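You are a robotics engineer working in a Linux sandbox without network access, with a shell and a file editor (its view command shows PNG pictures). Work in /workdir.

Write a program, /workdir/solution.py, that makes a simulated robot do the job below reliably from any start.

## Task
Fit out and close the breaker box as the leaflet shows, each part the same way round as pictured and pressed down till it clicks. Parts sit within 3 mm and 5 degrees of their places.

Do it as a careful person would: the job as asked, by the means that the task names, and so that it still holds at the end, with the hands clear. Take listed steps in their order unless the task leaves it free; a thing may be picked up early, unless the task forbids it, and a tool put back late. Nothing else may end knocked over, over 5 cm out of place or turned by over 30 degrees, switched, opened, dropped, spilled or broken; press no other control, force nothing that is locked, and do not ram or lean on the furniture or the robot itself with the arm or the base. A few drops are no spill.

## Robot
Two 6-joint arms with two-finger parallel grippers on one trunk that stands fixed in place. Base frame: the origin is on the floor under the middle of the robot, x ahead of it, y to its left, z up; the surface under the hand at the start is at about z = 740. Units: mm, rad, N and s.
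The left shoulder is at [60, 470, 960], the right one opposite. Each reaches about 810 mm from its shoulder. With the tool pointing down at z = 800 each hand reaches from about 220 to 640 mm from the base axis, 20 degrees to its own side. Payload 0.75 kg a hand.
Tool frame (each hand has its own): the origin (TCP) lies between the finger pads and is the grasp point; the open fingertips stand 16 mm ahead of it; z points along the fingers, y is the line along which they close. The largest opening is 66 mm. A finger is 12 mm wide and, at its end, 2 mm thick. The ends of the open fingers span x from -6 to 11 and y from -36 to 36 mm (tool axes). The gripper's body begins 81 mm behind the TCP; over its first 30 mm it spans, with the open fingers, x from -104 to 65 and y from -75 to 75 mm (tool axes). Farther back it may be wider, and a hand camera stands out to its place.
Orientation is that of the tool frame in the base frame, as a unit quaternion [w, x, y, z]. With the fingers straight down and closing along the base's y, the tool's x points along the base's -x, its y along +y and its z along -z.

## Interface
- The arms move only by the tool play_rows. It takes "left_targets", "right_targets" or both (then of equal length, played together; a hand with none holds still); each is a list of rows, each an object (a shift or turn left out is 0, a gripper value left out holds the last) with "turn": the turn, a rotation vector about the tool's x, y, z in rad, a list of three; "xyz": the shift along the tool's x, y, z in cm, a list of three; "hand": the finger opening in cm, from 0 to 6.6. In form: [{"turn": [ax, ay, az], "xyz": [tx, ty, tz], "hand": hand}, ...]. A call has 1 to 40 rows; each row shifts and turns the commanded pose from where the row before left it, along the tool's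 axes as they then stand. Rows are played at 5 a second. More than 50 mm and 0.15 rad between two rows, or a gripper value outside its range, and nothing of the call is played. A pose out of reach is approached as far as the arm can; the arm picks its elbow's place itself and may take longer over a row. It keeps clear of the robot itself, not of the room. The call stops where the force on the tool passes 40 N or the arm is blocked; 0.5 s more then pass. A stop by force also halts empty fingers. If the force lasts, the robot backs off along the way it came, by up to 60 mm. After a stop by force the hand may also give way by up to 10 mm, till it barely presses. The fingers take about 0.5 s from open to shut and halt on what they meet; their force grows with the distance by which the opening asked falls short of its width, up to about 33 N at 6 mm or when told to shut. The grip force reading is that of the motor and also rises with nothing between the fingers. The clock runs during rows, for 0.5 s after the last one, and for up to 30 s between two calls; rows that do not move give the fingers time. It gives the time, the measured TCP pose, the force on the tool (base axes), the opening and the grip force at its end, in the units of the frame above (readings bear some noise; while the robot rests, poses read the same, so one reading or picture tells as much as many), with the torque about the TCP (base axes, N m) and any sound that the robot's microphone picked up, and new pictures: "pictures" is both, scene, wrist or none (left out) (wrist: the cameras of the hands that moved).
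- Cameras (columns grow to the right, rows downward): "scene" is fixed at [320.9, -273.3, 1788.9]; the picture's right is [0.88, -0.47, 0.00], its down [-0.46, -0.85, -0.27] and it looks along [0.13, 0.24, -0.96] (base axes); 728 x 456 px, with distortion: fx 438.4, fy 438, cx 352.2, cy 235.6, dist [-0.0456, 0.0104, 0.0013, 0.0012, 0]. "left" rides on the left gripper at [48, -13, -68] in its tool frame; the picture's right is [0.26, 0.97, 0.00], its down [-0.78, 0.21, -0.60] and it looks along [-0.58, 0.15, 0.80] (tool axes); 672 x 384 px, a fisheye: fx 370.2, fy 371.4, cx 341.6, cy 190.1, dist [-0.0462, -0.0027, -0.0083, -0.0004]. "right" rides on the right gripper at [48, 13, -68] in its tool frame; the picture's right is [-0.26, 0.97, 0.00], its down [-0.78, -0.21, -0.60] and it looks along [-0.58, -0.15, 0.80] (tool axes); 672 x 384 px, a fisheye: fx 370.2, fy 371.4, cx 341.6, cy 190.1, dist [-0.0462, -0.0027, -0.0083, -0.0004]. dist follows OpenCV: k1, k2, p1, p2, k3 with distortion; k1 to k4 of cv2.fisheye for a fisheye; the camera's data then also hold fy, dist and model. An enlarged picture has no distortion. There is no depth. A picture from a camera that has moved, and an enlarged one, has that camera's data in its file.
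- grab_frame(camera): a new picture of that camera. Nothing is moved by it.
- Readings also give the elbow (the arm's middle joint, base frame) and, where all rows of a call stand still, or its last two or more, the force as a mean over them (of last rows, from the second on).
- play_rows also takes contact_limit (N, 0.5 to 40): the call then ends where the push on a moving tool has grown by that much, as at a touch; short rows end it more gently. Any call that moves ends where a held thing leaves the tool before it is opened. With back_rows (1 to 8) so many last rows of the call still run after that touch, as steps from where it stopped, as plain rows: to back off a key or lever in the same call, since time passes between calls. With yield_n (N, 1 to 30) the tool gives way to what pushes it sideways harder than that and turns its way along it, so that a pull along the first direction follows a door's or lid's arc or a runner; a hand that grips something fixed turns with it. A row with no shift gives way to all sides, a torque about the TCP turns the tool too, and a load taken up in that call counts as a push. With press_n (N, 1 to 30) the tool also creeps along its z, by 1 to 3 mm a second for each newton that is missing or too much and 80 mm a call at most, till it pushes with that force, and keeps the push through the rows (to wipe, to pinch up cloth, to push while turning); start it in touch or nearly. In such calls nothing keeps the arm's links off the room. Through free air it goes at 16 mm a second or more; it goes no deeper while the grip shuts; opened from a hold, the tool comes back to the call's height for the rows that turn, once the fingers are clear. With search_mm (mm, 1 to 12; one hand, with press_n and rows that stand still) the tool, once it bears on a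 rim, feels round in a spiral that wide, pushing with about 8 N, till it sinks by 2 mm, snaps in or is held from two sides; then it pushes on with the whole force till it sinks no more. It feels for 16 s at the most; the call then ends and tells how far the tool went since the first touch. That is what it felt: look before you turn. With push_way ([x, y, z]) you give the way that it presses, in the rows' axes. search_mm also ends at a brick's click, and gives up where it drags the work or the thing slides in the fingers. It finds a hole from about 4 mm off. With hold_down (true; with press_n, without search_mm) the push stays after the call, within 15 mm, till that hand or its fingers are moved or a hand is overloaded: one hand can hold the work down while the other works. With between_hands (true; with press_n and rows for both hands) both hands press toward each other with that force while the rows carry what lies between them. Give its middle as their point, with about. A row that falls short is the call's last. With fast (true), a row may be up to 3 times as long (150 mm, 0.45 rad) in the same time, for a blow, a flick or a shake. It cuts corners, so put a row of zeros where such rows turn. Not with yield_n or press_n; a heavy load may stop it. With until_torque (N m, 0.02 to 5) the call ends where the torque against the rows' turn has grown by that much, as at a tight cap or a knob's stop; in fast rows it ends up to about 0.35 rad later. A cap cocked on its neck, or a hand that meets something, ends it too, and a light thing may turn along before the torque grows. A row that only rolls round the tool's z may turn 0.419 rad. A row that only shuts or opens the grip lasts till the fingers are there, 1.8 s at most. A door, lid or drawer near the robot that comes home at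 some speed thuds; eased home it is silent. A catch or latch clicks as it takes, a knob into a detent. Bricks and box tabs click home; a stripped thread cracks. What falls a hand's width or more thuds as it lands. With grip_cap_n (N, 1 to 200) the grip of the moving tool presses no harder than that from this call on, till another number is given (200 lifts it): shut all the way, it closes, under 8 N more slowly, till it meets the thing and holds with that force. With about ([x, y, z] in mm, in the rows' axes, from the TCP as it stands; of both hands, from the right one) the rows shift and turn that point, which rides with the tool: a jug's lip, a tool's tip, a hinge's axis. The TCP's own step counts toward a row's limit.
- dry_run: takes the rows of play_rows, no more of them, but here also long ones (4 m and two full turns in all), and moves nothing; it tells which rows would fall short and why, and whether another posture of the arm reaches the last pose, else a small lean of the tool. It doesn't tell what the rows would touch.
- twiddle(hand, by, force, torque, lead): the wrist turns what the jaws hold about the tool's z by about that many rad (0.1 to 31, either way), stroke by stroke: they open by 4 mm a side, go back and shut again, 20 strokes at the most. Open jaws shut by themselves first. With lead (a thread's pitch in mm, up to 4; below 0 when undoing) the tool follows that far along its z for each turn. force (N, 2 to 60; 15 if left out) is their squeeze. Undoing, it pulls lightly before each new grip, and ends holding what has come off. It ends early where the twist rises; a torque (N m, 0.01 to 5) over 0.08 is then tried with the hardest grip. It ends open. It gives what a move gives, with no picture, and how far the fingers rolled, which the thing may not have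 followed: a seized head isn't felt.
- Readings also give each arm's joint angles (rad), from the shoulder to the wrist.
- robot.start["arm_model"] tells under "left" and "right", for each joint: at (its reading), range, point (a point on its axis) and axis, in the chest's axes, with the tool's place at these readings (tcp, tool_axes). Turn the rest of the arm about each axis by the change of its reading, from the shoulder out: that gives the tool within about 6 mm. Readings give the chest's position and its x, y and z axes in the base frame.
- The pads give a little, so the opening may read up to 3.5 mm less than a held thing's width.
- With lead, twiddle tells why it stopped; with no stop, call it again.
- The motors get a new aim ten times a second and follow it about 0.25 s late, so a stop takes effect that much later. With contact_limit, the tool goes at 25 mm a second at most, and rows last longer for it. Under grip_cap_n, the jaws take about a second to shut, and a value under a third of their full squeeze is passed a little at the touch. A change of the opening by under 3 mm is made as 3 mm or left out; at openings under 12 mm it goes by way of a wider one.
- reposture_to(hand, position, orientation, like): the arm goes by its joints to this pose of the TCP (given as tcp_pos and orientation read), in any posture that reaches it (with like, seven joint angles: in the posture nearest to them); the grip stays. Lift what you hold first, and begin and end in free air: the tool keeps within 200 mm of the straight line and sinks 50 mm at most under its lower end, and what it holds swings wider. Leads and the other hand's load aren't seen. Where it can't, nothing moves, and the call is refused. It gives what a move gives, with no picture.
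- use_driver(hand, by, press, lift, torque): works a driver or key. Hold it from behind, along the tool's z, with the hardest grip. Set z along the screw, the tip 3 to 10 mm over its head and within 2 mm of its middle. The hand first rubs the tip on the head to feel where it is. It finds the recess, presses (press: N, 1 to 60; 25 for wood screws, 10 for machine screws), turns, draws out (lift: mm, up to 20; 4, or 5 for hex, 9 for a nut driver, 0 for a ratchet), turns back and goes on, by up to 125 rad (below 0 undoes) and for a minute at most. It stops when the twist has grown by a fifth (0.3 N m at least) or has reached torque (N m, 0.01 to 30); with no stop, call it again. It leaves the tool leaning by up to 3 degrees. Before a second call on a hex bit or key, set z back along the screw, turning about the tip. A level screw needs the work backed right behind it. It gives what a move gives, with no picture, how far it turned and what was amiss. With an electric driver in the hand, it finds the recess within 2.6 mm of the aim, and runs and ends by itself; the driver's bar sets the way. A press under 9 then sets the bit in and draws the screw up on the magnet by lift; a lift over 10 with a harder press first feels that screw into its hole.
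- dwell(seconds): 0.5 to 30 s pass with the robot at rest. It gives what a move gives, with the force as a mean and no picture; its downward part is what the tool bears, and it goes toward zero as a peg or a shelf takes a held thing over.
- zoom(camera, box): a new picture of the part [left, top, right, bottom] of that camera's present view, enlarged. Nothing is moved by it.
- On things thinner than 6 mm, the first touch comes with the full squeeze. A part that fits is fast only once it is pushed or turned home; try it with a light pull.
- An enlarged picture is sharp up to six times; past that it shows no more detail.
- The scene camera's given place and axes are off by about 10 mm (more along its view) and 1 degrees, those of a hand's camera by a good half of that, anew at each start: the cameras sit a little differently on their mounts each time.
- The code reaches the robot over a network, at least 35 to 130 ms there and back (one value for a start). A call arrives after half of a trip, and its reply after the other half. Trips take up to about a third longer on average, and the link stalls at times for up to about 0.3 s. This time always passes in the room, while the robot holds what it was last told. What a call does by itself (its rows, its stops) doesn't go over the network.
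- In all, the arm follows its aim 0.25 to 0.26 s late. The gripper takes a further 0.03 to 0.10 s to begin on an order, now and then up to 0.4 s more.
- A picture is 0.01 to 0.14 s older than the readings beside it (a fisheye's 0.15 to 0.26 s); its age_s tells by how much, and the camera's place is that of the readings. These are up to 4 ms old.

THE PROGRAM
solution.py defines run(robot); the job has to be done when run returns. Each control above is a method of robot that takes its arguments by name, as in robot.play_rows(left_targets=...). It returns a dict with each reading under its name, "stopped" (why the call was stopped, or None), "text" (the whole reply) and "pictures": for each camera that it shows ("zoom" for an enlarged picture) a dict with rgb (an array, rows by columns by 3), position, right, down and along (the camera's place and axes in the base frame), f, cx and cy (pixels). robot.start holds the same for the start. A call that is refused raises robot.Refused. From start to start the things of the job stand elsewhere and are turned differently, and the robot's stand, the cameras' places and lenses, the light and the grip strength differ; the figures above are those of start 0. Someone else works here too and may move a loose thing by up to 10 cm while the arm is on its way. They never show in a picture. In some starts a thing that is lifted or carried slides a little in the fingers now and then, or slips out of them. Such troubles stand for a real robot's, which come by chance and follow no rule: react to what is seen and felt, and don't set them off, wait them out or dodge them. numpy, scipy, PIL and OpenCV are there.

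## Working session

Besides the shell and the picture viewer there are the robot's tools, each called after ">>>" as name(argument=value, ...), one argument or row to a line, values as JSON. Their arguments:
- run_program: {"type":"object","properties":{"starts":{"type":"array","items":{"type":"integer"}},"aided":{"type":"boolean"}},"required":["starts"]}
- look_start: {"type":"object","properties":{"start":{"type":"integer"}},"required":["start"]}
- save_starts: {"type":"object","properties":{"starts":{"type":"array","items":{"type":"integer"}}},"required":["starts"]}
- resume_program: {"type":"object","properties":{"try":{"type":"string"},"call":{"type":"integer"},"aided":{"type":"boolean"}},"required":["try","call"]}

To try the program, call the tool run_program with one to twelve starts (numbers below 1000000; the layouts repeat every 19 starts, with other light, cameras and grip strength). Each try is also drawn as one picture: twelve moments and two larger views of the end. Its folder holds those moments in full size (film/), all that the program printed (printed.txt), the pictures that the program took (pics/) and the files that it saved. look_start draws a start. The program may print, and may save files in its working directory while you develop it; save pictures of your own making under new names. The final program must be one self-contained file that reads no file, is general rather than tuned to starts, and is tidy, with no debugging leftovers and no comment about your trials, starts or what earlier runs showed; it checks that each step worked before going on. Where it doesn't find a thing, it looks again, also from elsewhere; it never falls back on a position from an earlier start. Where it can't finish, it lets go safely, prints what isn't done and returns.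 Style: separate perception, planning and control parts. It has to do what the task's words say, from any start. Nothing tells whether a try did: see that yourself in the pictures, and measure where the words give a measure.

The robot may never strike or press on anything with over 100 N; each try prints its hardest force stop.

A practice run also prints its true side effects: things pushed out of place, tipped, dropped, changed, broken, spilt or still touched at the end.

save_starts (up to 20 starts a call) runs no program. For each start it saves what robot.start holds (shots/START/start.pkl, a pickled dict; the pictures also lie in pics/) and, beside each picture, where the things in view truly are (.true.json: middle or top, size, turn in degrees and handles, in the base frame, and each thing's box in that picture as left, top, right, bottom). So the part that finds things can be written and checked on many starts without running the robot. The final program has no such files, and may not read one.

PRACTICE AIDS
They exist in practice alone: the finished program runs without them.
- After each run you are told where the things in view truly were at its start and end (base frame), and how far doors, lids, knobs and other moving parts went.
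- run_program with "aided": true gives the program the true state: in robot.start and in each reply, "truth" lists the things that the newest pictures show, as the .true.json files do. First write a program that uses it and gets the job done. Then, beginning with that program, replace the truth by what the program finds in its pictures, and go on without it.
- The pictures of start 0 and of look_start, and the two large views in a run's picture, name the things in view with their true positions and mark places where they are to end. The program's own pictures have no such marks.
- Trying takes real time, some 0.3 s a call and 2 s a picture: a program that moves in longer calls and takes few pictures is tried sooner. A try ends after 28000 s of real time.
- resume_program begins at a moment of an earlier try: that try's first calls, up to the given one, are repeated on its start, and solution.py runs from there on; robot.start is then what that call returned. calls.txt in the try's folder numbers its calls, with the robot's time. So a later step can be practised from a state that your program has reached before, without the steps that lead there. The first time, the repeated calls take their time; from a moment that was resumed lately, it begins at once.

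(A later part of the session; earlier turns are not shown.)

```bash
cd /workdir && ls && ls src && wc -l src/*.py && cat mk.sh mkexp.sh
```

```text
armfit.py
armfit0.py
armfit1.py
ba.py
ba2.py
base0.py
dev.py
exp0.py
fitfric.py
lib.py
mk.sh
mkexp.sh
mont.py
old
pics
runs
shots
solution.py
src
start0
t1.py
t2.py
t3.py
tmp
util.py
a_geometry.py
b_models.py
c_kinematics.py
d_vision.py
g_control.py
   94 src/a_geometry.py
  113 src/b_models.py
  128 src/c_kinematics.py
  337 src/d_vision.py
  150 src/g_control.py
  822 total
#!/bin/sh
cat src/[a-y]_*.py > lib.py
#!/bin/sh
./mk.sh; cat lib.py dev.py exp0.py tmp/exp.py > solution.py
```

```bash
cd /workdir && cat src/a_geometry.py src/b_models.py
```

```text
"""Fits out and closes the breaker box.

Sections: geometry, models, kinematics, perception, planning, control, the job.
Lengths are in mm.  Unless said otherwise, poses are 4x4 matrices in the board's frame:
origin in the middle of its top, x away from the robot, y to the left, z up.
"""
import itertools

import cv2
import numpy as np
from scipy.linalg import block_diag
from scipy.ndimage import maximum_filter1d
from scipy.spatial import ConvexHull
from scipy.spatial.transform import Rotation

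# ======================================================================================
# Geometry
# ======================================================================================

DEG = np.pi / 180
X, Y, Z = np.eye(3)


def unit(v):
    v = np.asarray(v, float)
    return v / (np.linalg.norm(v, axis=-1, keepdims=True) + 1e-12)


def skew(v):
    return np.array([[0, -v[2], v[1]], [v[2], 0, -v[0]], [-v[1], v[0], 0]], float)


def rot(vector):
    """Rotation matrix of a rotation vector."""
    return cv2.Rodrigues(np.asarray(vector, float))[0]


def rotvec(matrix):
    return Rotation.from_matrix(matrix[:3, :3]).as_rotvec()


def pose(position=(0, 0, 0), rotation=None):
    result = np.eye(4)
    result[:3, 3] = position
    if rotation is not None:
        result[:3, :3] = rotation
    return result


def inv(a):
    return pose(-a[:3, :3].T @ a[:3, 3], a[:3, :3].T)


def apply(a, points):
    return np.asarray(points, float) @ a[:3, :3].T + a[:3, 3]


def shifted(a, offset):
    return pose(a[:3, 3] + offset, a[:3, :3])


def nudged(a, step):
    """The pose moved by (shift, rotation vector), both in its own axes."""
    return a @ pose(step[:3], rot(step[3:]))


def difference(a, b):
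    """The step for which nudged(a, step) is b."""
    d = inv(a) @ b
    return np.concatenate([d[:3, 3], rotvec(d)])


def apart(a, b):
    """Distance and angle between two poses."""
    d = difference(a, b)
    return np.linalg.norm(d[:3]), np.linalg.norm(d[3:])


def between(a, b, share):
    return nudged(a, difference(a, b) * share)


def adjoint(a):
    """Carries a small step given in the frame a into the frame in which a is given."""
    result = np.zeros((6, 6))
    result[:3, :3] = result[3:, 3:] = a[:3, :3]
    result[:3, 3:] = skew(a[:3, 3]) @ a[:3, :3]
    return result


def spread(shift, turn):
    """Covariance of a step from its standard deviations (mm, degrees; one or three each)."""
    return np.diag(np.concatenate([np.ones(3) * shift, np.ones(3) * turn * DEG]) ** 2)


# ======================================================================================
# Models
# ======================================================================================

MAT, WOOD, PINE, WHITE, DARK, BLUE, GREEN, ORANGE, AMBER, RED, YELLOW, BRASS, OTHER = range(13)


class Solid:
    """A convex piece of one material."""

    def __init__(self, vertices, material, traced=True):
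        self.vertices = np.array(vertices, float)
        self.material = material
        hull = ConvexHull(self.vertices)
        self.planes, face = np.unique(hull.equations.round(5), axis=0, return_inverse=True)
        face = face.ravel()
        edges = [sorted(set(hull.simplices[i]) & set(hull.simplices[j])) + [face[i], face[j]]
                 for i, others in enumerate(hull.neighbors) for j in others
                 if traced and face[i] < face[j]]
        self.edges = np.array([e for e in edges if np.linalg.norm(
            self.vertices[e[0]] - self.vertices[e[1]]) > 3], int).reshape(-1, 4)


def box(x, y, z, material, bevel=0.0, corner=0.0, traced=True):
    """A block; a range is (from, to) or a half width.  Edges may be bevelled, corners round."""
    ranges = np.sort([(-r, r) if np.isscalar(r) else r for r in (x, y, z)], axis=1)
    middle, half = ranges.mean(1), np.ptp(ranges, axis=1) / 2
    if corner:
        cuts = [corner * np.array([1 - np.cos(a), 1 - np.sin(a), 0])
                for a in np.linspace(0, np.pi / 2, 4)]
    else:
        cuts = bevel * (1 - np.eye(3)) if bevel else [np.zeros(3)]
    return Solid([middle + np.array(s) * (half - cut)
                  for s in itertools.product((-1, 1), repeat=3) for cut in cuts], material, traced)


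def frame_of(x, y, inner, outer, z, material):
    """Four walls round (x, y), given the half sizes of the hole and of the outside."""
    return [wall for s in (-1, 1) for wall in (
        box((x + s * inner[0], x + s * outer[0]), (y - outer[1], y + outer[1]), z, material),
        box((x - inner[0], x + inner[0]), (y + s * inner[1], y + s * outer[1]), z, material))]


def board_solids():
    solids = [box(159, 409, (-1, 0), MAT, corner=6), box(160, 410, (-8, -1), PINE, corner=6),
              box((-198, 195), (-560, 440), (-30, -8), WOOD, traced=False)]
    solids += frame_of(55, 0, (79, 121), (91, 133), (0, 4), PINE)
    stands = [(-65, 180 + 50 * i, 10) for i in range(5)] + [(75, 215, 19), (75, 345, 19)]
    for s in (-1, 1):
        solids += [box((x - 30, x + 30), (y + s * gap, y + s * (gap + 4)), (0, 8), PINE)
                   for x, y, gap in stands]
        solids.append(box((-111 + s * 1.5, -111 + s * 5.5), 50, (0, 8), PINE))
    return solids


def base_solids():
    solids = [box(78, 120, (0, 3), WHITE, corner=5), box((75, 78), 116, (3, 24), WHITE),
              box((-78, -75), 116, (3, 6), WHITE), box((-78, -75), 46.5, (6, 24), WHITE),
              box(21, (99.3, 107.3), (3, 38), YELLOW, bevel=0.8),
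              box(13.5, (-108, 99.3), (3, 4), WHITE)]
    for s in (-1, 1):
        solids += [box(74, (s * 117, s * 120), (3, 24), WHITE),
                   box((-78, -75), (s * 73.5, s * 116), (6, 24), WHITE),
                   box((s * 12.5, s * 17.5), (-108, 99.3), (10, 11), WHITE),
                   box((s * 12.5, s * 13.5), (-108, 99.3), (4, 10), WHITE)]
        solids += [Solid([(t * 70 + a * w, s * 112 + b * w, z) for a in (-1, 1) for b in (-1, 1)
                          for w, z in ((4.5, 3), (4.5, 28), (1.5, 34))], WHITE) for t in (-1, 1)]
        solids += frame_of(58, s * 48, (6.5, 26.5), (9.5, 29.5), (3, 11), BLUE if s > 0 else GREEN)
    return solids


def module_solids(width, colour):
    w = width / 2 - 0.1
    return [box(41, w, (6, 38), WHITE), box(22.5, w, (38, 64), WHITE),
            box((-41, -18), w, (0, 6), WHITE), box((18, 41), w, (0, 6), WHITE),
            box((-17, -7), w - 2.4, (64, 71), colour, bevel=1)]


def bar_solids(colour):
    return [box(6, 26, (0, 22), colour, bevel=0.8), box(4, 24, (22, 30), BRASS)]


def entry_solids():
    return [box((2, 7), 17, (0, 18), DARK, bevel=1), box((-7, -2), 17, (0, 18), DARK, bevel=1),
            box(2, 13, (0, 18), DARK)]


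def busbar_solids():
    return ([box((-4.5, 6.5), 53, (8, 15), ORANGE, bevel=0.6), box((-6.5, 2.5), 9, (15, 29), ORANGE, bevel=0.8)]
            + [box((0, 2), (y - 3, y + 3), (0, 8), ORANGE) for y in range(-45, 46, 18)])


def cover_solids():
    solids = frame_of(0, 0, (23, 99.5), (72, 114), (42, 45), WHITE)
    for s in (-1, 1):
        solids += [box((s * 72, s * 78), 115, (42, 45), WHITE), box(73, (s * 114, s * 120), (42, 45), WHITE),
                   box((s * 75, s * 78), 115, (0, 42), WHITE), box(73, (s * 117, s * 120), (0, 42), WHITE),
                   box((s * 57, s * 66), 35, (45, 60), WHITE, bevel=1)]
        solids += [box((t * 68, t * 78), (s * 110, s * 120), (0, 45), WHITE, corner=4.9) for t in (-1, 1)]
    return solids + [box((-40, -26), 99, (45, 45.1), YELLOW)]


def plate_solids():
    return [box(25, 8.8, (4, 12), WHITE, bevel=1), box(22.5, 8, (0, 4), WHITE)]


def finger_solids(side):
    """A finger, lofted through sections (z, x from and to, y from and to); it shuts at y = 0."""
    sections = ((16.5, -2.3, 7.7, 0.3, 2), (-15, -13.4, 13.9, 3.3, 16.3),
                (-48, -25, 21, 6.5, 31), (-81, -25, 21, 6.5, 31))
    rings = [[(x, side * y, s[0]) for x in s[1:3] for y in s[3:]] for s in sections]
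    return [Solid(np.vstack(rings[:2]), DARK), Solid(np.vstack(rings[1:]), DARK, traced=False)]
```

```bash
cd /workdir && cat src/c_kinematics.py src/d_vision.py
```

```text
# ======================================================================================
# Kinematics
# ======================================================================================

class Chain:
    """An arm as built: waist, shoulder, elbow and a spherical wrist, with the shoulder as origin."""

    USED = [0, 1, 3, 4, 5, 6]

    def __init__(self, model):
        at, points, axes, self.limits = (np.array(model[key])[self.USED]
                                         for key in ('at', 'point', 'axis', 'range'))
        self.shoulder = points[1]
        upper, fore = points[2] - points[1], points[4] - points[2]
        self.upper, self.fore = np.linalg.norm(upper), np.linalg.norm(fore)
        self.hand = np.linalg.norm(model['tcp'] - points[4])
        self.sign = np.sign(axes[0][2])
        ahead = np.array([np.cos(at[0]), self.sign * np.sin(at[0]), 0])
        self.crank = np.arctan2(upper @ ahead, upper[2]) - at[1]

    def frames(self, q):
        """Tool pose, and a point on and the direction of each joint's axis."""
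        waist = rot(Z * self.sign * q[0])
        side = waist[:, 1]
        elbow = self.upper * (waist @ rot(Y * (q[1] + self.crank)))[:, 2]
        fore = waist @ rot(Y * (q[1] + q[2])) @ rot(Z * self.sign * q[3])
        wrist = elbow + self.fore * fore[:, 2]
        tool = fore @ rot(Y * q[4]) @ rot(Z * self.sign * q[5])
        points = np.array([0 * elbow, 0 * elbow, elbow, wrist, wrist, wrist])
        axes = np.array([self.sign * Z, side, side, self.sign * fore[:, 2], fore[:, 1],
                         self.sign * tool[:, 2]])
        return pose(wrist + self.hand * tool[:, 2], tool), points, axes

    def solve(self, tools):
        """Joint angles (elbow up, wrist bent down) and wrist distances for an array of poses."""
        turn = tools[..., :3, :3]
        wrist = tools[..., :3, 3] - self.hand * turn[..., 2]
        reach = np.linalg.norm(wrist, axis=-1)
        bearing = np.arctan2(wrist[..., 1], wrist[..., 0])
        bend = np.arccos(np.clip((reach ** 2 - self.upper ** 2 - self.fore ** 2)
                                 / (2 * self.upper * self.fore), -1, 1))
        lean = (np.arccos(wrist[..., 2] / reach)
                - np.arctan2(self.fore * np.sin(bend), self.upper + self.fore * np.cos(bend)))
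        c, s, cp, sp = np.cos(bearing), np.sin(bearing), np.cos(lean + bend), np.sin(lean + bend)
        fore = np.stack([np.stack([c * cp, s * cp, -sp], -1), np.stack([-s, c, 0 * c], -1),
                         np.stack([c * sp, s * sp, cp], -1)], -2)
        rest = fore @ turn
        q = np.stack([self.sign * bearing, lean - self.crank, bend + self.crank,
                      self.sign * np.arctan2(rest[..., 1, 2], rest[..., 0, 2]),
                      np.arccos(np.clip(rest[..., 2, 2], -1, 1)),
                      self.sign * np.arctan2(rest[..., 2, 1], -rest[..., 2, 0])], -1)
        return q, reach


class Calibration:
    """An arm as it truly is: its shoulder's pose, its joints' offsets and its camera's mount.

    All three are fitted to the camera poses that the pictures have given so far.
    """

    JOINT_NOISE = np.array([0.6, 0.6, 0.6, 1.5, 1.5, 1.5]) / 1000
    PRIOR = block_diag(spread((25, 25, 15), (0.25, 0.25, 1.0)),
                       np.diag([0.005, 0.012, 0.012, 0.05, 0.04, 0.06]) ** 2, spread(5, 0.5))

    def __init__(self, chain, shoulder, mount):
        self.chain, self.nominal = chain, (shoulder, mount)
        self.shoulder, self.offsets, self.mount = shoulder, np.zeros(6), mount
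        self.covariance = self.PRIOR
        self.sightings, self.mounts = [], []

    def frames(self, q):
        tool, points, axes = self.chain.frames(q + self.offsets)
        return self.shoulder @ tool, apply(self.shoulder, points), axes @ self.shoulder[:3, :3].T

    def forward(self, q):
        return self.frames(q)[0]

    def solve(self, tools):
        q, reach = self.chain.solve(inv(self.shoulder) @ tools)
        return q - self.offsets, reach

    def linearised(self, q):
        """The camera's pose, its slope in the fitted values, and the scatter that they leave."""
        tool, points, axes = self.frames(q)
        camera = tool @ self.mount
        turn = camera[:3, :3]
        joints = np.c_[np.cross(axes, camera[:3, 3] - points) @ turn, axes @ turn].T
        slope = np.c_[adjoint(inv(camera) @ self.shoulder), joints, np.eye(6)]
        return camera, slope, joints * self.JOINT_NOISE ** 2 @ joints.T + spread(0.3, 0.1)

    def doubt(self, q):
        """Covariance of the tool's pose, as far as it shows in the hand's pictures."""
        _, slope, noise = self.linearised(q)
        carry = adjoint(self.mount)
        return carry @ (slope @ self.covariance @ slope.T + noise) @ carry.T

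    def add_sighting(self, q, tool, information):
        carry = adjoint(inv(self.mount))
        doubt = carry @ np.linalg.inv(information + np.linalg.inv(spread(50, 20))) @ carry.T
        self.sightings.append((q, tool @ self.mount, np.linalg.inv(4 * doubt + self.linearised(q)[2])))
        del self.sightings[8:-32]
        self.fit()

    def add_mount(self, mount, information):
        doubt = np.linalg.inv(information + np.linalg.inv(spread(50, 20)))
        self.mounts.append((mount, np.linalg.inv(9 * doubt + spread(0.3, 0.1))))
        self.fit()

    def fit(self):
        stiffness = np.linalg.inv(self.PRIOR)
        for _ in range(4 if len(self.sightings) < 10 else 1):
            pull = np.r_[difference(self.shoulder, self.nominal[0]), -self.offsets,
                         difference(self.mount, self.nominal[1])]
            terms = [(np.eye(18)[12:], difference(self.mount, m), w) for m, w in self.mounts]
            for q, seen, weight in self.sightings:
                camera, slope, _ = self.linearised(q)
                terms.append((slope, difference(camera, seen), weight))
            step, trust = np.zeros(18), np.ones(len(terms))
            for _ in range(3):
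                self.covariance = np.linalg.inv(
                    stiffness + sum(t * s.T @ w @ s for t, (s, _, w) in zip(trust, terms)))
                step = self.covariance @ (stiffness @ pull
                                          + sum(t * s.T @ w @ r for t, (s, r, w) in zip(trust, terms)))
                trust = [1 / (1 + (r - s @ step) @ w @ (r - s @ step) / 15) for s, r, w in terms]
            self.shoulder, self.mount = nudged(self.shoulder, step[:6]), nudged(self.mount, step[12:])
            self.offsets = self.offsets + step[6:12]


# ======================================================================================
# Perception: fitting models to pictures
# ======================================================================================

# Each material's hue as (log red/green, log blue/green), its scatter in hue and in saturation,
# and the range of its log brightness.
COLOURS = {MAT: (-0.325, -0.02, 0.035, 0.04, 3.5, 5.2), WOOD: (0.155, -0.47, 0.04, 0.06, 4.0, 5.6),
           PINE: (0.02, -0.17, 0.035, 0.04, 4.1, 5.7), WHITE: (-0.05, -0.01, 0.045, 0.04, 4.3, 6.0),
           DARK: (-0.03, -0.01, 0.07, 0.06, 2.0, 4.45), BLUE: (-0.72, 0.42, 0.12, 0.18, 3.2, 5.3),
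           GREEN: (-0.88, -0.44, 0.07, 0.22, 3.4, 5.4), ORANGE: (0.6, -0.37, 0.13, 0.1, 3.6, 5.3),
           AMBER: (0.5, -1.05, 0.1, 0.2, 3.6, 5.4), RED: (1.08, -0.17, 0.1, 0.15, 2.8, 4.7),
           YELLOW: (0.09, -1.05, 0.07, 0.18, 3.9, 5.7), BRASS: (0.05, -0.3, 0.09, 0.25, 3.2, 5.6)}
HUE_STEP, HUE_BINS, SHADE_STEP, SHADE_BINS = 0.02, 160, 0.15, 42


def colour_table():
    """For each material and each quantised colour: how well they go together (0 to 1)."""
    hues = (np.arange(HUE_BINS) - HUE_BINS // 2) * HUE_STEP
    a, b, shade = np.meshgrid(hues, hues, np.arange(SHADE_BINS) * SHADE_STEP, indexing='ij')
    table = np.full((OTHER + 1, a.size), 0.5, np.float32)
    grain = 1.8 * np.exp(-shade)
    for material, (red, blue, across, along, darkest, brightest) in COLOURS.items():
        c, s = unit([red, blue])
        distance = ((((a - red) * c + (b - blue) * s) / np.hypot(along, grain)) ** 2
                    + (((a - red) * s - (b - blue) * c) / np.hypot(across, grain)) ** 2
                    + ((shade - np.clip(shade, darkest, brightest)) / 0.09) ** 2)
        table[material] = (1 / (1 + (distance / 7) ** 2)).ravel()
    return table


COLOUR_TABLE = colour_table()


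def hue_and_shade(rgb):
    log = np.log(rgb.astype(np.float32) + 8)
    return cv2.transform(log, np.float32([[1, -1, 0], [0, -1, 1], [0, 1, 0]]))


def colour_codes(colours):
    hue = np.clip(colours[..., :2] / HUE_STEP + HUE_BINS // 2 + 0.5, 0, HUE_BINS - 1).astype(np.int32)
    shade = np.clip(colours[..., 2] / SHADE_STEP + 0.5, 0, SHADE_BINS - 1).astype(np.int32)
    return (hue[..., 0] * HUE_BINS + hue[..., 1]) * SHADE_BINS + shade


def colour_cast(colours, guess):
    """A picture's cast and exposure: the shift that makes mat, wood and white look as they should."""
    colours = colours[::8, ::8].reshape(-1, 3)
    if guess is None:
        def fit(cast):
            return np.log(COLOUR_TABLE[[[MAT], [WOOD], [WHITE]], colour_codes(colours - cast)].mean(1)
                          + 0.02).sum() - 4 * np.dot(cast, cast)
        shifts = np.arange(-0.24, 0.25, 0.03)
        guess = np.array(max(itertools.product(shifts, shifts, [0]), key=fit))
    mat = colours[np.linalg.norm((colours - guess)[:, :2] - COLOURS[MAT][:2], axis=1) < 0.08]
    if len(mat) < 0.05 * len(colours):
        return guess
    return np.r_[np.median(mat[:, :2], axis=0) - COLOURS[MAT][:2], np.percentile(mat[:, 2], 70) - 4.86]


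class Frame:
    """A pose relative to a parent frame (None: the board), with the solids that it carries."""

    def __init__(self, local, parent=None, solids=()):
        self.local, self.parent, self.solids = local, parent, list(solids)

    @property
    def world(self):
        return self.local if self.parent is None else self.parent.world @ self.local

    def chain(self):
        return [self] + (self.parent.chain() if self.parent else [])

    def attach(self, parent):
        self.local = self.world if parent is None else inv(parent.world) @ self.world
        self.parent = parent


class Camera(Frame):
    tint = None


def camera_pose(picture):
    axes = np.stack([picture['right'], picture['down'], picture['along']], axis=1)
    return pose(picture['position'], Rotation.from_matrix(axes).as_matrix())


def sample(image, pixels):
    flat = pixels.reshape(len(pixels), -1, 2).astype(np.float32)
    values = cv2.remap(image, flat, None, cv2.INTER_LINEAR, borderMode=cv2.BORDER_REPLICATE)
    return values.reshape(pixels.shape[:-1] + image.shape[2:])


class Outline:
    """Points on the visible edges of some bodies in one view."""

    def __init__(self, view, bodies, **columns):
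        self.view, self.bodies, self.columns = view, bodies, columns
        self.__dict__.update(columns)

    def __len__(self):
        return len(self.owner)

    def only(self, keep):
        return Outline(self.view, self.bodies, **{k: v[keep] for k, v in self.columns.items()})

    def in_camera(self):
        to_camera = inv(self.view.camera.world)
        poses = np.array([to_camera @ b.world for b in self.bodies])[self.owner]
        return np.einsum('nij,nj->ni', poses[:, :3, :3], self.point) + poses[:, :3, 3]

    def sway(self, frame):
        """For each point 1, -1 or 0: it moves in the picture with, against or not with the frame."""
        carried = np.array([frame in b.chain() for b in self.bodies], int)
        return carried[self.owner] - (frame in self.view.camera.chain())

    def jacobian(self, frames):
        """Motion of the points across their edges (pixels) for steps of the frames."""
        p = self.in_camera()
        slope = np.c_[self.normal, -(self.normal * p[:, :2]).sum(1) / p[:, 2]] * (self.view.f / p[:, 2:])
        blocks = []
        for frame in frames:
            to_frame = inv(frame.world) @ self.view.camera.world
            s = slope @ to_frame[:3, :3].T
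            blocks.append(np.c_[s, np.cross(apply(to_frame, p), s)] * self.sway(frame)[:, None])
        return np.hstack(blocks)


class View:
    """An undistorted picture and the frame of the camera that took it."""

    def __init__(self, picture, camera):
        self.camera, self.rgb = camera, picture['rgb']
        self.f, self.centre = picture['f'], np.array([picture['cx'], picture['cy']])
        self.size = np.array(self.rgb.shape[1::-1])
        smooth = cv2.GaussianBlur(self.rgb.astype(np.float32), (0, 0), 0.8)
        log, colours = np.log(smooth + 20), hue_and_shade(smooth)
        self.gradient = [cv2.Sobel(log, -1, dx, 1 - dx, scale=1 / 8) for dx in (1, 0)]
        tint = colour_cast(colours, camera.tint)
        camera.tint = tint if camera.tint is None else 0.7 * camera.tint + 0.3 * tint
        self.codes = colour_codes(colours - np.float32(np.r_[tint[:2], (tint[2] + camera.tint[2]) / 2]))

    def likeness(self, materials, pixels):
        """How well the colours at the pixels go with the materials."""
        u, v = (np.clip(pixels[..., i] + 0.5, 0, self.size[i] - 1).astype(int) for i in (0, 1))
        return COLOUR_TABLE[materials, self.codes[v, u]]

    def pixels(self, in_camera):
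        return self.centre + self.f * in_camera[..., :2] / np.maximum(in_camera[..., 2:], 1)

    def project(self, points):
        return self.pixels(apply(inv(self.camera.world), points))

    def rays(self, pixels):
        return np.concatenate([(pixels - self.centre) / self.f, np.ones_like(pixels[..., :1])], -1)

    def on_plane(self, pixels, height):
        camera = self.camera.world
        rays = self.rays(np.asarray(pixels, float)) @ camera[:3, :3].T
        return camera[:3, 3] + rays * (height - camera[2, 3]) / rays[..., 2:]

    def shows(self, pixels, margin=0):
        return ((pixels >= margin) & (pixels <= self.size - 1 - margin)).all(-1)

    def placed(self, bodies):
        """The solids that reach into the picture, in the camera's frame."""
        to_camera, result = inv(self.camera.world), []
        for index, body in enumerate(bodies):
            a = to_camera @ body.world
            for solid in body.solids:
                vertices = apply(a, solid.vertices)
                pixels = self.pixels(vertices)
                low, high = pixels.min(0), pixels.max(0)
                if vertices[:, 2].max() > 5 and (high > 0).all() and (low < self.size).all():
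                    normals = solid.planes[:, :3] @ a[:3, :3].T
                    result.append((index, solid, vertices, normals,
                                   solid.planes[:, 3] - normals @ a[:3, 3], low, high))
        return result

    def cast(self, placed, pixels):
        """For each pixel: the nearest solid's index (-1: none), its depth and its normal."""
        rays, u, v = self.rays(pixels), pixels[:, 0], pixels[:, 1]
        hit, depth, facing = np.full(len(u), -1), np.full(len(u), 1e5), np.zeros((len(u), 3))
        for k, (_, _, _, normals, heights, low, high) in enumerate(placed):
            near = np.flatnonzero((u >= low[0]) & (u <= high[0]) & (v >= low[1]) & (v <= high[1]))
            if not len(near):
                continue
            slope = rays[near] @ normals.T
            t = -heights / np.where(slope == 0, 1e-12, slope)
            entering = np.where(slope < 0, t, -1e9)
            first, last = entering.max(1), np.where(slope < 0, 1e9, t).min(1)
            good = (first < last) & (first > 0) & (first < depth[near])
            near = near[good]
            hit[near], depth[near], facing[near] = k, first[good], normals[entering[good].argmax(1)]
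        return hit, depth, facing

    def outline(self, bodies, traced, spacing=6):
        """Points along those edges of the traced bodies that show between unlike surfaces."""
        placed = self.placed(bodies)
        ends, local, source = [np.zeros((0, 2, 3))], [np.zeros((0, 2, 3))], [np.zeros(0, int)]
        for k, (index, solid, vertices, _, heights, _, _) in enumerate(placed):
            if bodies[index] in traced:
                edges = solid.edges[(heights[solid.edges[:, 2:]] > 0).any(1), :2]
                ends.append(vertices[edges])
                local.append(solid.vertices[edges])
                source.append(np.full(len(edges), k))
        ends, local, source = map(np.concatenate, (ends, local, source))
        along = ends[:, 1] - ends[:, 0]
        middle = ends.mean(1)
        extent = np.linalg.norm(np.cross(along, middle), axis=1) / (middle ** 2).sum(1) * self.f
        counts = np.minimum(np.round(extent / spacing), 150).astype(int)
        edge = np.repeat(np.arange(len(ends)), counts)
        share = ((np.arange(len(edge)) - (np.cumsum(counts) - counts)[edge] + 0.5) / counts[edge])[:, None]
        points = ends[edge, 0] + share * along[edge]
        keep = (points[:, 2] > 20) & self.shows(self.pixels(points), 4)
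        edge, share, points = edge[keep], share[keep], points[keep]
        pixels = self.pixels(points)
        normal = unit(np.cross(points, along[edge])[:, :2])
        hit, depth, facing = (a.reshape(2, len(edge), *a.shape[1:]) for a in self.cast(
            placed, np.concatenate([pixels - 0.7 * normal, pixels + 0.7 * normal])))
        slack = 0.5 + 4 * points[:, 2] / self.f
        visible = (abs(depth.min(0) - points[:, 2]) < slack) & (hit == source[edge]).any(0)
        materials = np.array([p[1].material for p in placed] + [OTHER])[hit]
        unlike = ((materials[0] != materials[1]) | ((facing[0] * facing[1]).sum(1) < 0.6)
                  | (np.ptp(depth, axis=0) > 2 * slack + 1))
        owner = np.array([p[0] for p in placed] + [0], int)[source[edge]]
        return Outline(self, bodies, owner=owner, edge=edge, normal=normal, sides=materials.T,
                       solid=np.array([p[1] for p in placed] + [None])[source[edge]],
                       point=local[edge, 0] * (1 - share) + local[edge, 1] * share).only(visible & unlike)

    def strength(self, outline, pixels):
        """How much the picture looks like the outline's edges (0 to 1), and the bare contrast."""
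        gu, gv = (sample(g, pixels) for g in self.gradient)
        nu, nv = (outline.normal[:, i, None, None] for i in (0, 1))
        across, along = gu * nu + gv * nv, gu * nv - gv * nu
        contrast = np.sqrt(np.maximum((across ** 2).sum(-1) - 3 * (along ** 2).sum(-1), 0))
        result = contrast / (contrast + np.where(outline.sides[:, :1] == outline.sides[:, 1:], 0.04, 0.08))
        for side, away in enumerate((-2.5, 2.5)):
            like = self.likeness(outline.sides[:, side, None], pixels + away * outline.normal[:, None])
            result *= 0.35 + 0.65 * maximum_filter1d(like, 3)
        return result, contrast

    def match(self, outline, reach):
        """Offset (pixels) from each point to the likeliest edge across it, and a weight."""
        offsets = np.arange(-reach - 1, reach + 1.1, 0.5 if reach < 5 else 1.0)
        pixels = self.pixels(outline.in_camera())[:, None] + offsets[:, None] * outline.normal[:, None]
        raw = np.stack(self.strength(outline, pixels), -1)
        total, count = raw.copy(), np.ones((len(raw), 1, 1))
        for lag in (1, 2):
            same = (outline.edge[lag:] == outline.edge[:-lag])[:, None, None]
            total[lag:] += same * raw[:-lag]
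            total[:-lag] += same * raw[lag:]
            count[lag:] += same
            count[:-lag] += same
        score, contrast = np.moveaxis(total / count, -1, 0)
        left, mid, right = contrast[:, :-2], contrast[:, 1:-1], contrast[:, 2:]
        peaks = score[:, 1:-1] * (mid >= left) * (mid > right)
        best = (peaks * np.exp(-0.7 * (offsets[1:-1] / reach) ** 2)).argmax(1)
        a, b, c, weight = (s[np.arange(len(best)), best] for s in (left, mid, right, peaks))
        fine = np.clip(0.5 * (a - c) / np.minimum(a - 2 * b + c, -1e-6), -0.5, 0.5)
        return offsets[best + 1] + fine * (offsets[1] - offsets[0]), weight

    def grid(self, step, low=(0, 0), high=(1e4, 1e4)):
        """Pixels (row, column, 2) at even steps within a box."""
        low, high = np.maximum(low, 0), np.minimum(high, self.size - 1)
        return np.stack(np.meshgrid(*[np.arange(a, b, step) for a, b in zip(low, high)]), -1).astype(float)


def align(view, bodies, frame, covariance, rounds=7, tries=1500):
    """Moves a frame that carries the view's camera till the colours roughly fit the bodies."""
    rng = np.random.default_rng(0)
    placed, grid = view.placed(bodies), view.grid(4)
    pixels = grid[::2, ::2].reshape(-1, 2)
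    hit, depth, _ = view.cast(placed, pixels)
    materials = np.array([OTHER if frame in bodies[p[0]].chain() else p[1].material
                          for p in placed] + [OTHER])[hit]
    present = [m for m in np.unique(materials) if m not in (OTHER, BRASS, DARK)]
    if not present:
        return
    chosen = [rng.permutation(np.flatnonzero(materials == m)) for m in present]
    chosen = np.concatenate([c[:int(3 * np.sqrt(len(c)))] for c in chosen])
    layer = np.searchsorted(present, materials[chosen])
    mount = inv(frame.world) @ view.camera.world
    points = apply(mount, view.rays(pixels[chosen]) * depth[chosen, None])
    maps = [view.likeness(m, grid) for m in present]
    mean, scatter, stiffness = np.zeros(6), covariance * 1.5, np.linalg.inv(covariance)
    for _ in range(rounds):
        steps = rng.multivariate_normal(mean, scatter, tries)
        moved = (points - steps[:, None, :3]) @ Rotation.from_rotvec(steps[:, 3:]).as_matrix()
        at = view.pixels(apply(inv(mount), moved)) / 4
        blur = np.clip(0.15 * np.median(at.std(0)), 0.6, 5)
        stack = np.array([cv2.GaussianBlur(m, (0, 0), blur) for m in maps])
        u, v = (np.clip(at[..., i] + 0.5, 0, stack.shape[2 - i] - 1).astype(int) for i in (0, 1))
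        score = stack[layer, v, u].mean(1) - 0.001 * ((steps @ stiffness) * steps).sum(1)
        best = steps[np.argsort(-score)[:tries // 50]]
        mean, scatter = best[:10].mean(0), np.cov(best.T) + 0.08 * scatter
    frame.local = nudged(frame.local, mean)


def refine(views, bodies, traced, priors, reaches=(8, 5, 3, 2), spacing=6):
    """Moves the frames in priors {frame: (mean, covariance)} till the edges fit the views.

    Returns the information matrix that the pictures give about these frames.
    """
    frames = list(priors)
    stiffness = block_diag(*[np.linalg.inv(priors[f][1]) for f in frames])
    information = np.zeros_like(stiffness)
    for stage, reach in enumerate(reaches):
        if stage % 2 == 0:
            outlines = [o for o in (v.outline(bodies, traced, spacing) for v in views) if len(o)]
        if not outlines:
            break
        jacobian = np.vstack([o.jacobian(frames) for o in outlines])
        offset, weight = np.hstack([o.view.match(o, reach) for o in outlines])
        weight = weight * np.hstack([np.bincount(o.edge)[o.edge] ** -0.4 for o in outlines])
        pull = np.hstack([difference(f.local, priors[f][0]) for f in frames])
        step = np.zeros(len(pull))
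        for width in reach * np.array([1, 0.6, 0.4, 0.3]):
            w = weight / (1 + ((offset - jacobian @ step) / width) ** 2) ** 2 / max(width, 0.8) ** 2
            information = jacobian.T @ (w[:, None] * jacobian)
            step = np.linalg.solve(information + stiffness, jacobian.T @ (w * offset) + stiffness @ pull)
        for frame, part in zip(frames, step.reshape(-1, 6)):
            frame.local = nudged(frame.local, part)
    return information


def agreement(views, bodies, traced, spacing=6):
    """Mean edge strength along the traced bodies' outlines, and the number of points on them."""
    scores = [np.zeros(0)]
    for view in views:
        outline = view.outline(bodies, traced, spacing)
        if len(outline):
            offset, weight = view.match(outline, 2)
            scores.append(weight * np.exp(-(offset / 1.5) ** 2))
    scores = np.concatenate(scores)
    return scores.sum() / (len(scores) + 3), len(scores)
```

```bash
cd /workdir && cat src/g_control.py dev.py
```

```text
# ======================================================================================
# Control: one arm
# ======================================================================================

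class Setback(Exception):
    """A step did not go as planned."""


class Arm:
    """Moves an arm by its joints, allowing for their friction and give."""

    GIVE = np.array([4.0, 3.0, 4.0, 20.0, 15.0, 30.0]) / 1000  # rad per N m

    def __init__(self, robot, name, origin):
        start = robot.start
        self.robot, self.name = robot, name
        self.side = 1 if name == 'left' else -1
        self.chain = Chain(start['arm_model'][name])
        w, x, y, z = start[name + '_orientation']
        tool = pose(start[name + '_tcp_pos'], Rotation.from_quat([x, y, z, w]).as_matrix())
        self.model = Calibration(self.chain, origin @ pose(start['chest position'] + self.chain.shoulder),
                                 inv(tool) @ camera_pose(start['pictures'][name]))
        self.hand = Frame(pose())
        self.camera = Camera(self.model.mount, self.hand)
        self.fingers = [Frame(pose(), self.hand, finger_solids(side)) for side in (-1, 1)]
        self.learnt_lag, self.trim = np.zeros((2, 2, 6))
        self.correction = (np.zeros(6), np.zeros(6))
        self.clicks = 0
        self.read(start)
        self.aim = self.q

    @property
    def tool(self):
        return self.hand.local

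    def local_error(self, q):
        """What the last picture showed beyond the calibration; it fades as the arm moves on."""
        where, step = self.correction
        return step * np.exp(-((q - where) ** 2).sum() / 0.2 ** 2)

    def place_frames(self):
        self.hand.local = nudged(self.model.forward(self.q), self.local_error(self.q))
        self.camera.local = self.model.mount
        for side, finger in zip((-1, 1), self.fingers):
            finger.local = pose(Y * side * self.opening / 2)

    def read(self, reply):
        self.q = np.array(reply[self.name + '_joint angles'])[Chain.USED]
        self.opening = reply[self.name + '_gripper_width']
        self.force = np.array(reply.get(self.name + '_mean force', reply[self.name + '_contact_force']))
        self.place_frames()

    def joints_for(self, tool):
        q = self.model.solve(tool)[0]
        return self.model.solve(nudged(tool, -self.local_error(q)))[0]

    def jacobian(self, q, point):
        """Motion of a point of the tool (mm) for each joint's turn."""
        tool, points, axes = self.model.frames(q)
        return np.cross(axes, apply(tool, point) - points).T

    def lags(self, q):
        """How far the aim leads each joint that turns back (first row) or forth (second row)."""
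        stretch = np.linalg.norm(self.chain.frames(q)[1][3, :2]) / 600
        usual = np.array([[-3, -12 - 24 * stretch, -19, -4, -5, -4], [3, -4, -1, 4, 4, 4]]) / 1000
        return usual + self.learnt_lag + self.trim

    def send(self, aims, opening=None, still=0):
        """Plays a list of joint aims, one to a row where they lie near enough together."""
        rows, last = [], self.chain.frames(self.aim)[0]
        for aim in aims:
            tool = self.chain.frames(aim)[0]
            shift, turn = apart(last, tool)
            count = int(max(shift / 48, turn / 0.145)) + 1
            way = [between(last, tool, i / count) for i in range(count + 1)]
            rows += [{'xyz': list(step[:3] / 10), 'turn': list(step[3:])} for step in map(difference, way, way[1:])]
            self.aim, last = aim, tool
        rows += [{'xyz': [0, 0, 0]} for _ in range(still)]
        if opening is not None:
            rows[0]['hand'] = float(np.clip(opening, 0, 66)) / 10
        for first in range(0, len(rows), 40):
            reply = self.robot.play_rows(**{self.name + '_targets': rows[first:first + 40]})
            self.read(reply)
            self.clicks += any(word in str(reply.get('heard')) for word in ('snap', 'click'))
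            if reply['stopped'] or 'now the measured' in reply['text']:
                self.aim = self.q
                raise Setback(f"the {self.name} arm was stopped: {reply['stopped']}")

    def follow(self, path, opening=None, still=0, push=None):
        """Leads the joints through the path and tells which way each went last.

        push adds a force: (vector, point of the tool).
        """
        aims, last, heading = [], self.q, np.zeros(6)
        lag = np.clip(self.aim - self.q, *self.lags(self.q))
        for q in path:
            moves = abs(q - last) > 0.0008
            heading, last = np.where(moves, np.sign(q - last), heading), np.where(moves, q, last)
            aims.append(q + np.select([heading < 0, heading > 0], list(self.lags(q)), lag))
            if push is not None:
                aims[-1] += self.GIVE * (push[0] @ self.jacobian(q, push[1])) / 1000
        self.send(aims, opening, still)
        return np.array([heading < 0, heading > 0])

    def swing(self, waypoints, opening=None, pace=35):
        """Travels through joint waypoints in free air, easing in and out; pace is in mm a row."""
        path, before = [], self.q
        for a, b in zip([self.q] + list(waypoints), waypoints):
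            count = int(max(abs(b - a) * [700, 700, 450, 300, 300, 280]) / pace * 1.3) + 1
            path += [a + (b - a) * (1 - np.cos(np.pi * (i + 1) / count)) / 2 for i in range(count)]
        self.trim *= 0
        went = self.follow(path, opening, still=1) & (abs(self.q - before) > 0.02)
        self.learnt_lag += 0.15 * went * np.clip(self.aim - self.q - self.lags(self.q), -0.008, 0.008)

    def line(self, goal, pace):
        shift, turn = apart(self.tool, goal)
        count = int(max(shift, 200 * turn) / pace) + 1
        return [self.joints_for(between(self.tool, goal, (i + 1) / count)) for i in range(count)]

    def glide(self, goal, pace=10, **options):
        self.trim *= 0.5
        self.follow(self.line(goal, pace), **options)

    def step_to(self, goal, point):
        """Joint angles that bring the point to its goal and leave a nearly right wrist alone."""
        change = self.joints_for(goal) - self.q
        left = np.where(abs(change) < [0, 0, 0, 0.007, 0.007, 0.007], change, 0)
        jacobian = self.jacobian(self.q, point)
        change[:3] += np.linalg.solve(jacobian[:, :3], jacobian @ left)
        return self.q + change - left

    def miss(self, goal, point):
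        return apply(self.tool, point) - apply(goal, point)

    def settle(self, goal, point, within=(0.8, 0.8, 1.5), tries=12):
        """Corrects in free air till the point of the tool is where the goal has it."""
        for _ in range(tries):
            if (abs(self.miss(goal, point)) < within).all() and apart(self.tool, goal)[1] < DEG * max(1, min(within)):
                return True
            before = self.q
            went = self.follow([self.step_to(goal, point)])
            excess, sign = self.aim - self.q - self.lags(self.q), np.array([[-1], [1]])
            change = np.where(abs(self.q - before) > 0.002, 0.6 * excess, sign * np.maximum(sign * excess, 0))
            self.trim = np.clip(self.trim + went * change, -0.009, 0.009)
        return False

    def grip(self, opening):
        self.send([self.aim], opening, still=3)

# development harness: logs calls, keeps pictures
import pickle, time, os, sys
np.set_printoptions(precision=1,suppress=True,linewidth=200)
LOG=open('log.txt','w')
def log(*a): print(*a,file=LOG,flush=True)
TIMES={}
class Spy:
    KNOWN=('tcp_pos','orientation','contact_force','mean force','moment','gripper_width','grasp_force','joint angles','elbow','chest','joints allow')
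    def __init__(s,robot): s.r=robot; s.start=robot.start; s.Refused=robot.Refused; s.n=0; s.truth=robot.start.get('truth'); s.last=robot.start
    def __getstate__(s): return dict(n=s.n,truth=s.truth)
    def __setstate__(s,d): s.__dict__.update(d)
    def __getattr__(s,k):
        if k.startswith('_') or k=='r': raise AttributeError(k)
        def f(**kw):
            t=time.time(); r=getattr(s.r,k)(**kw); s.n+=1; TIMES[k]=TIMES.get(k,0)+np.array([1,time.time()-t])
            if r.get('truth'): s.truth=r['truth']
            if k not in('zoom','grab_frame'):
                s.last=r; odd=[l for l in r['text'].split('\n')[1:] if not any(w in l.split(':')[0] for w in s.KNOWN)]
                if odd or r['stopped']: log('   !!',s.n,odd,r['stopped'])
            return r
        return f
def overlay(view,bodies,traced=None,spacing=5,flip=True):
    im=view.rgb.copy(); o=view.outline(bodies,traced or bodies,spacing)
    if len(o):
        for p in view.pixels(o.in_camera()): cv2.circle(im,(int(round(p[0]*16)),int(round(p[1]*16))),10,(255,0,255),-1,cv2.LINE_AA,4)
    return im[::-1,::-1] if flip else im
def picklable():
    import types; m=types.ModuleType(__name__); m.__dict__.update(globals()); sys.modules[__name__]=m
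```

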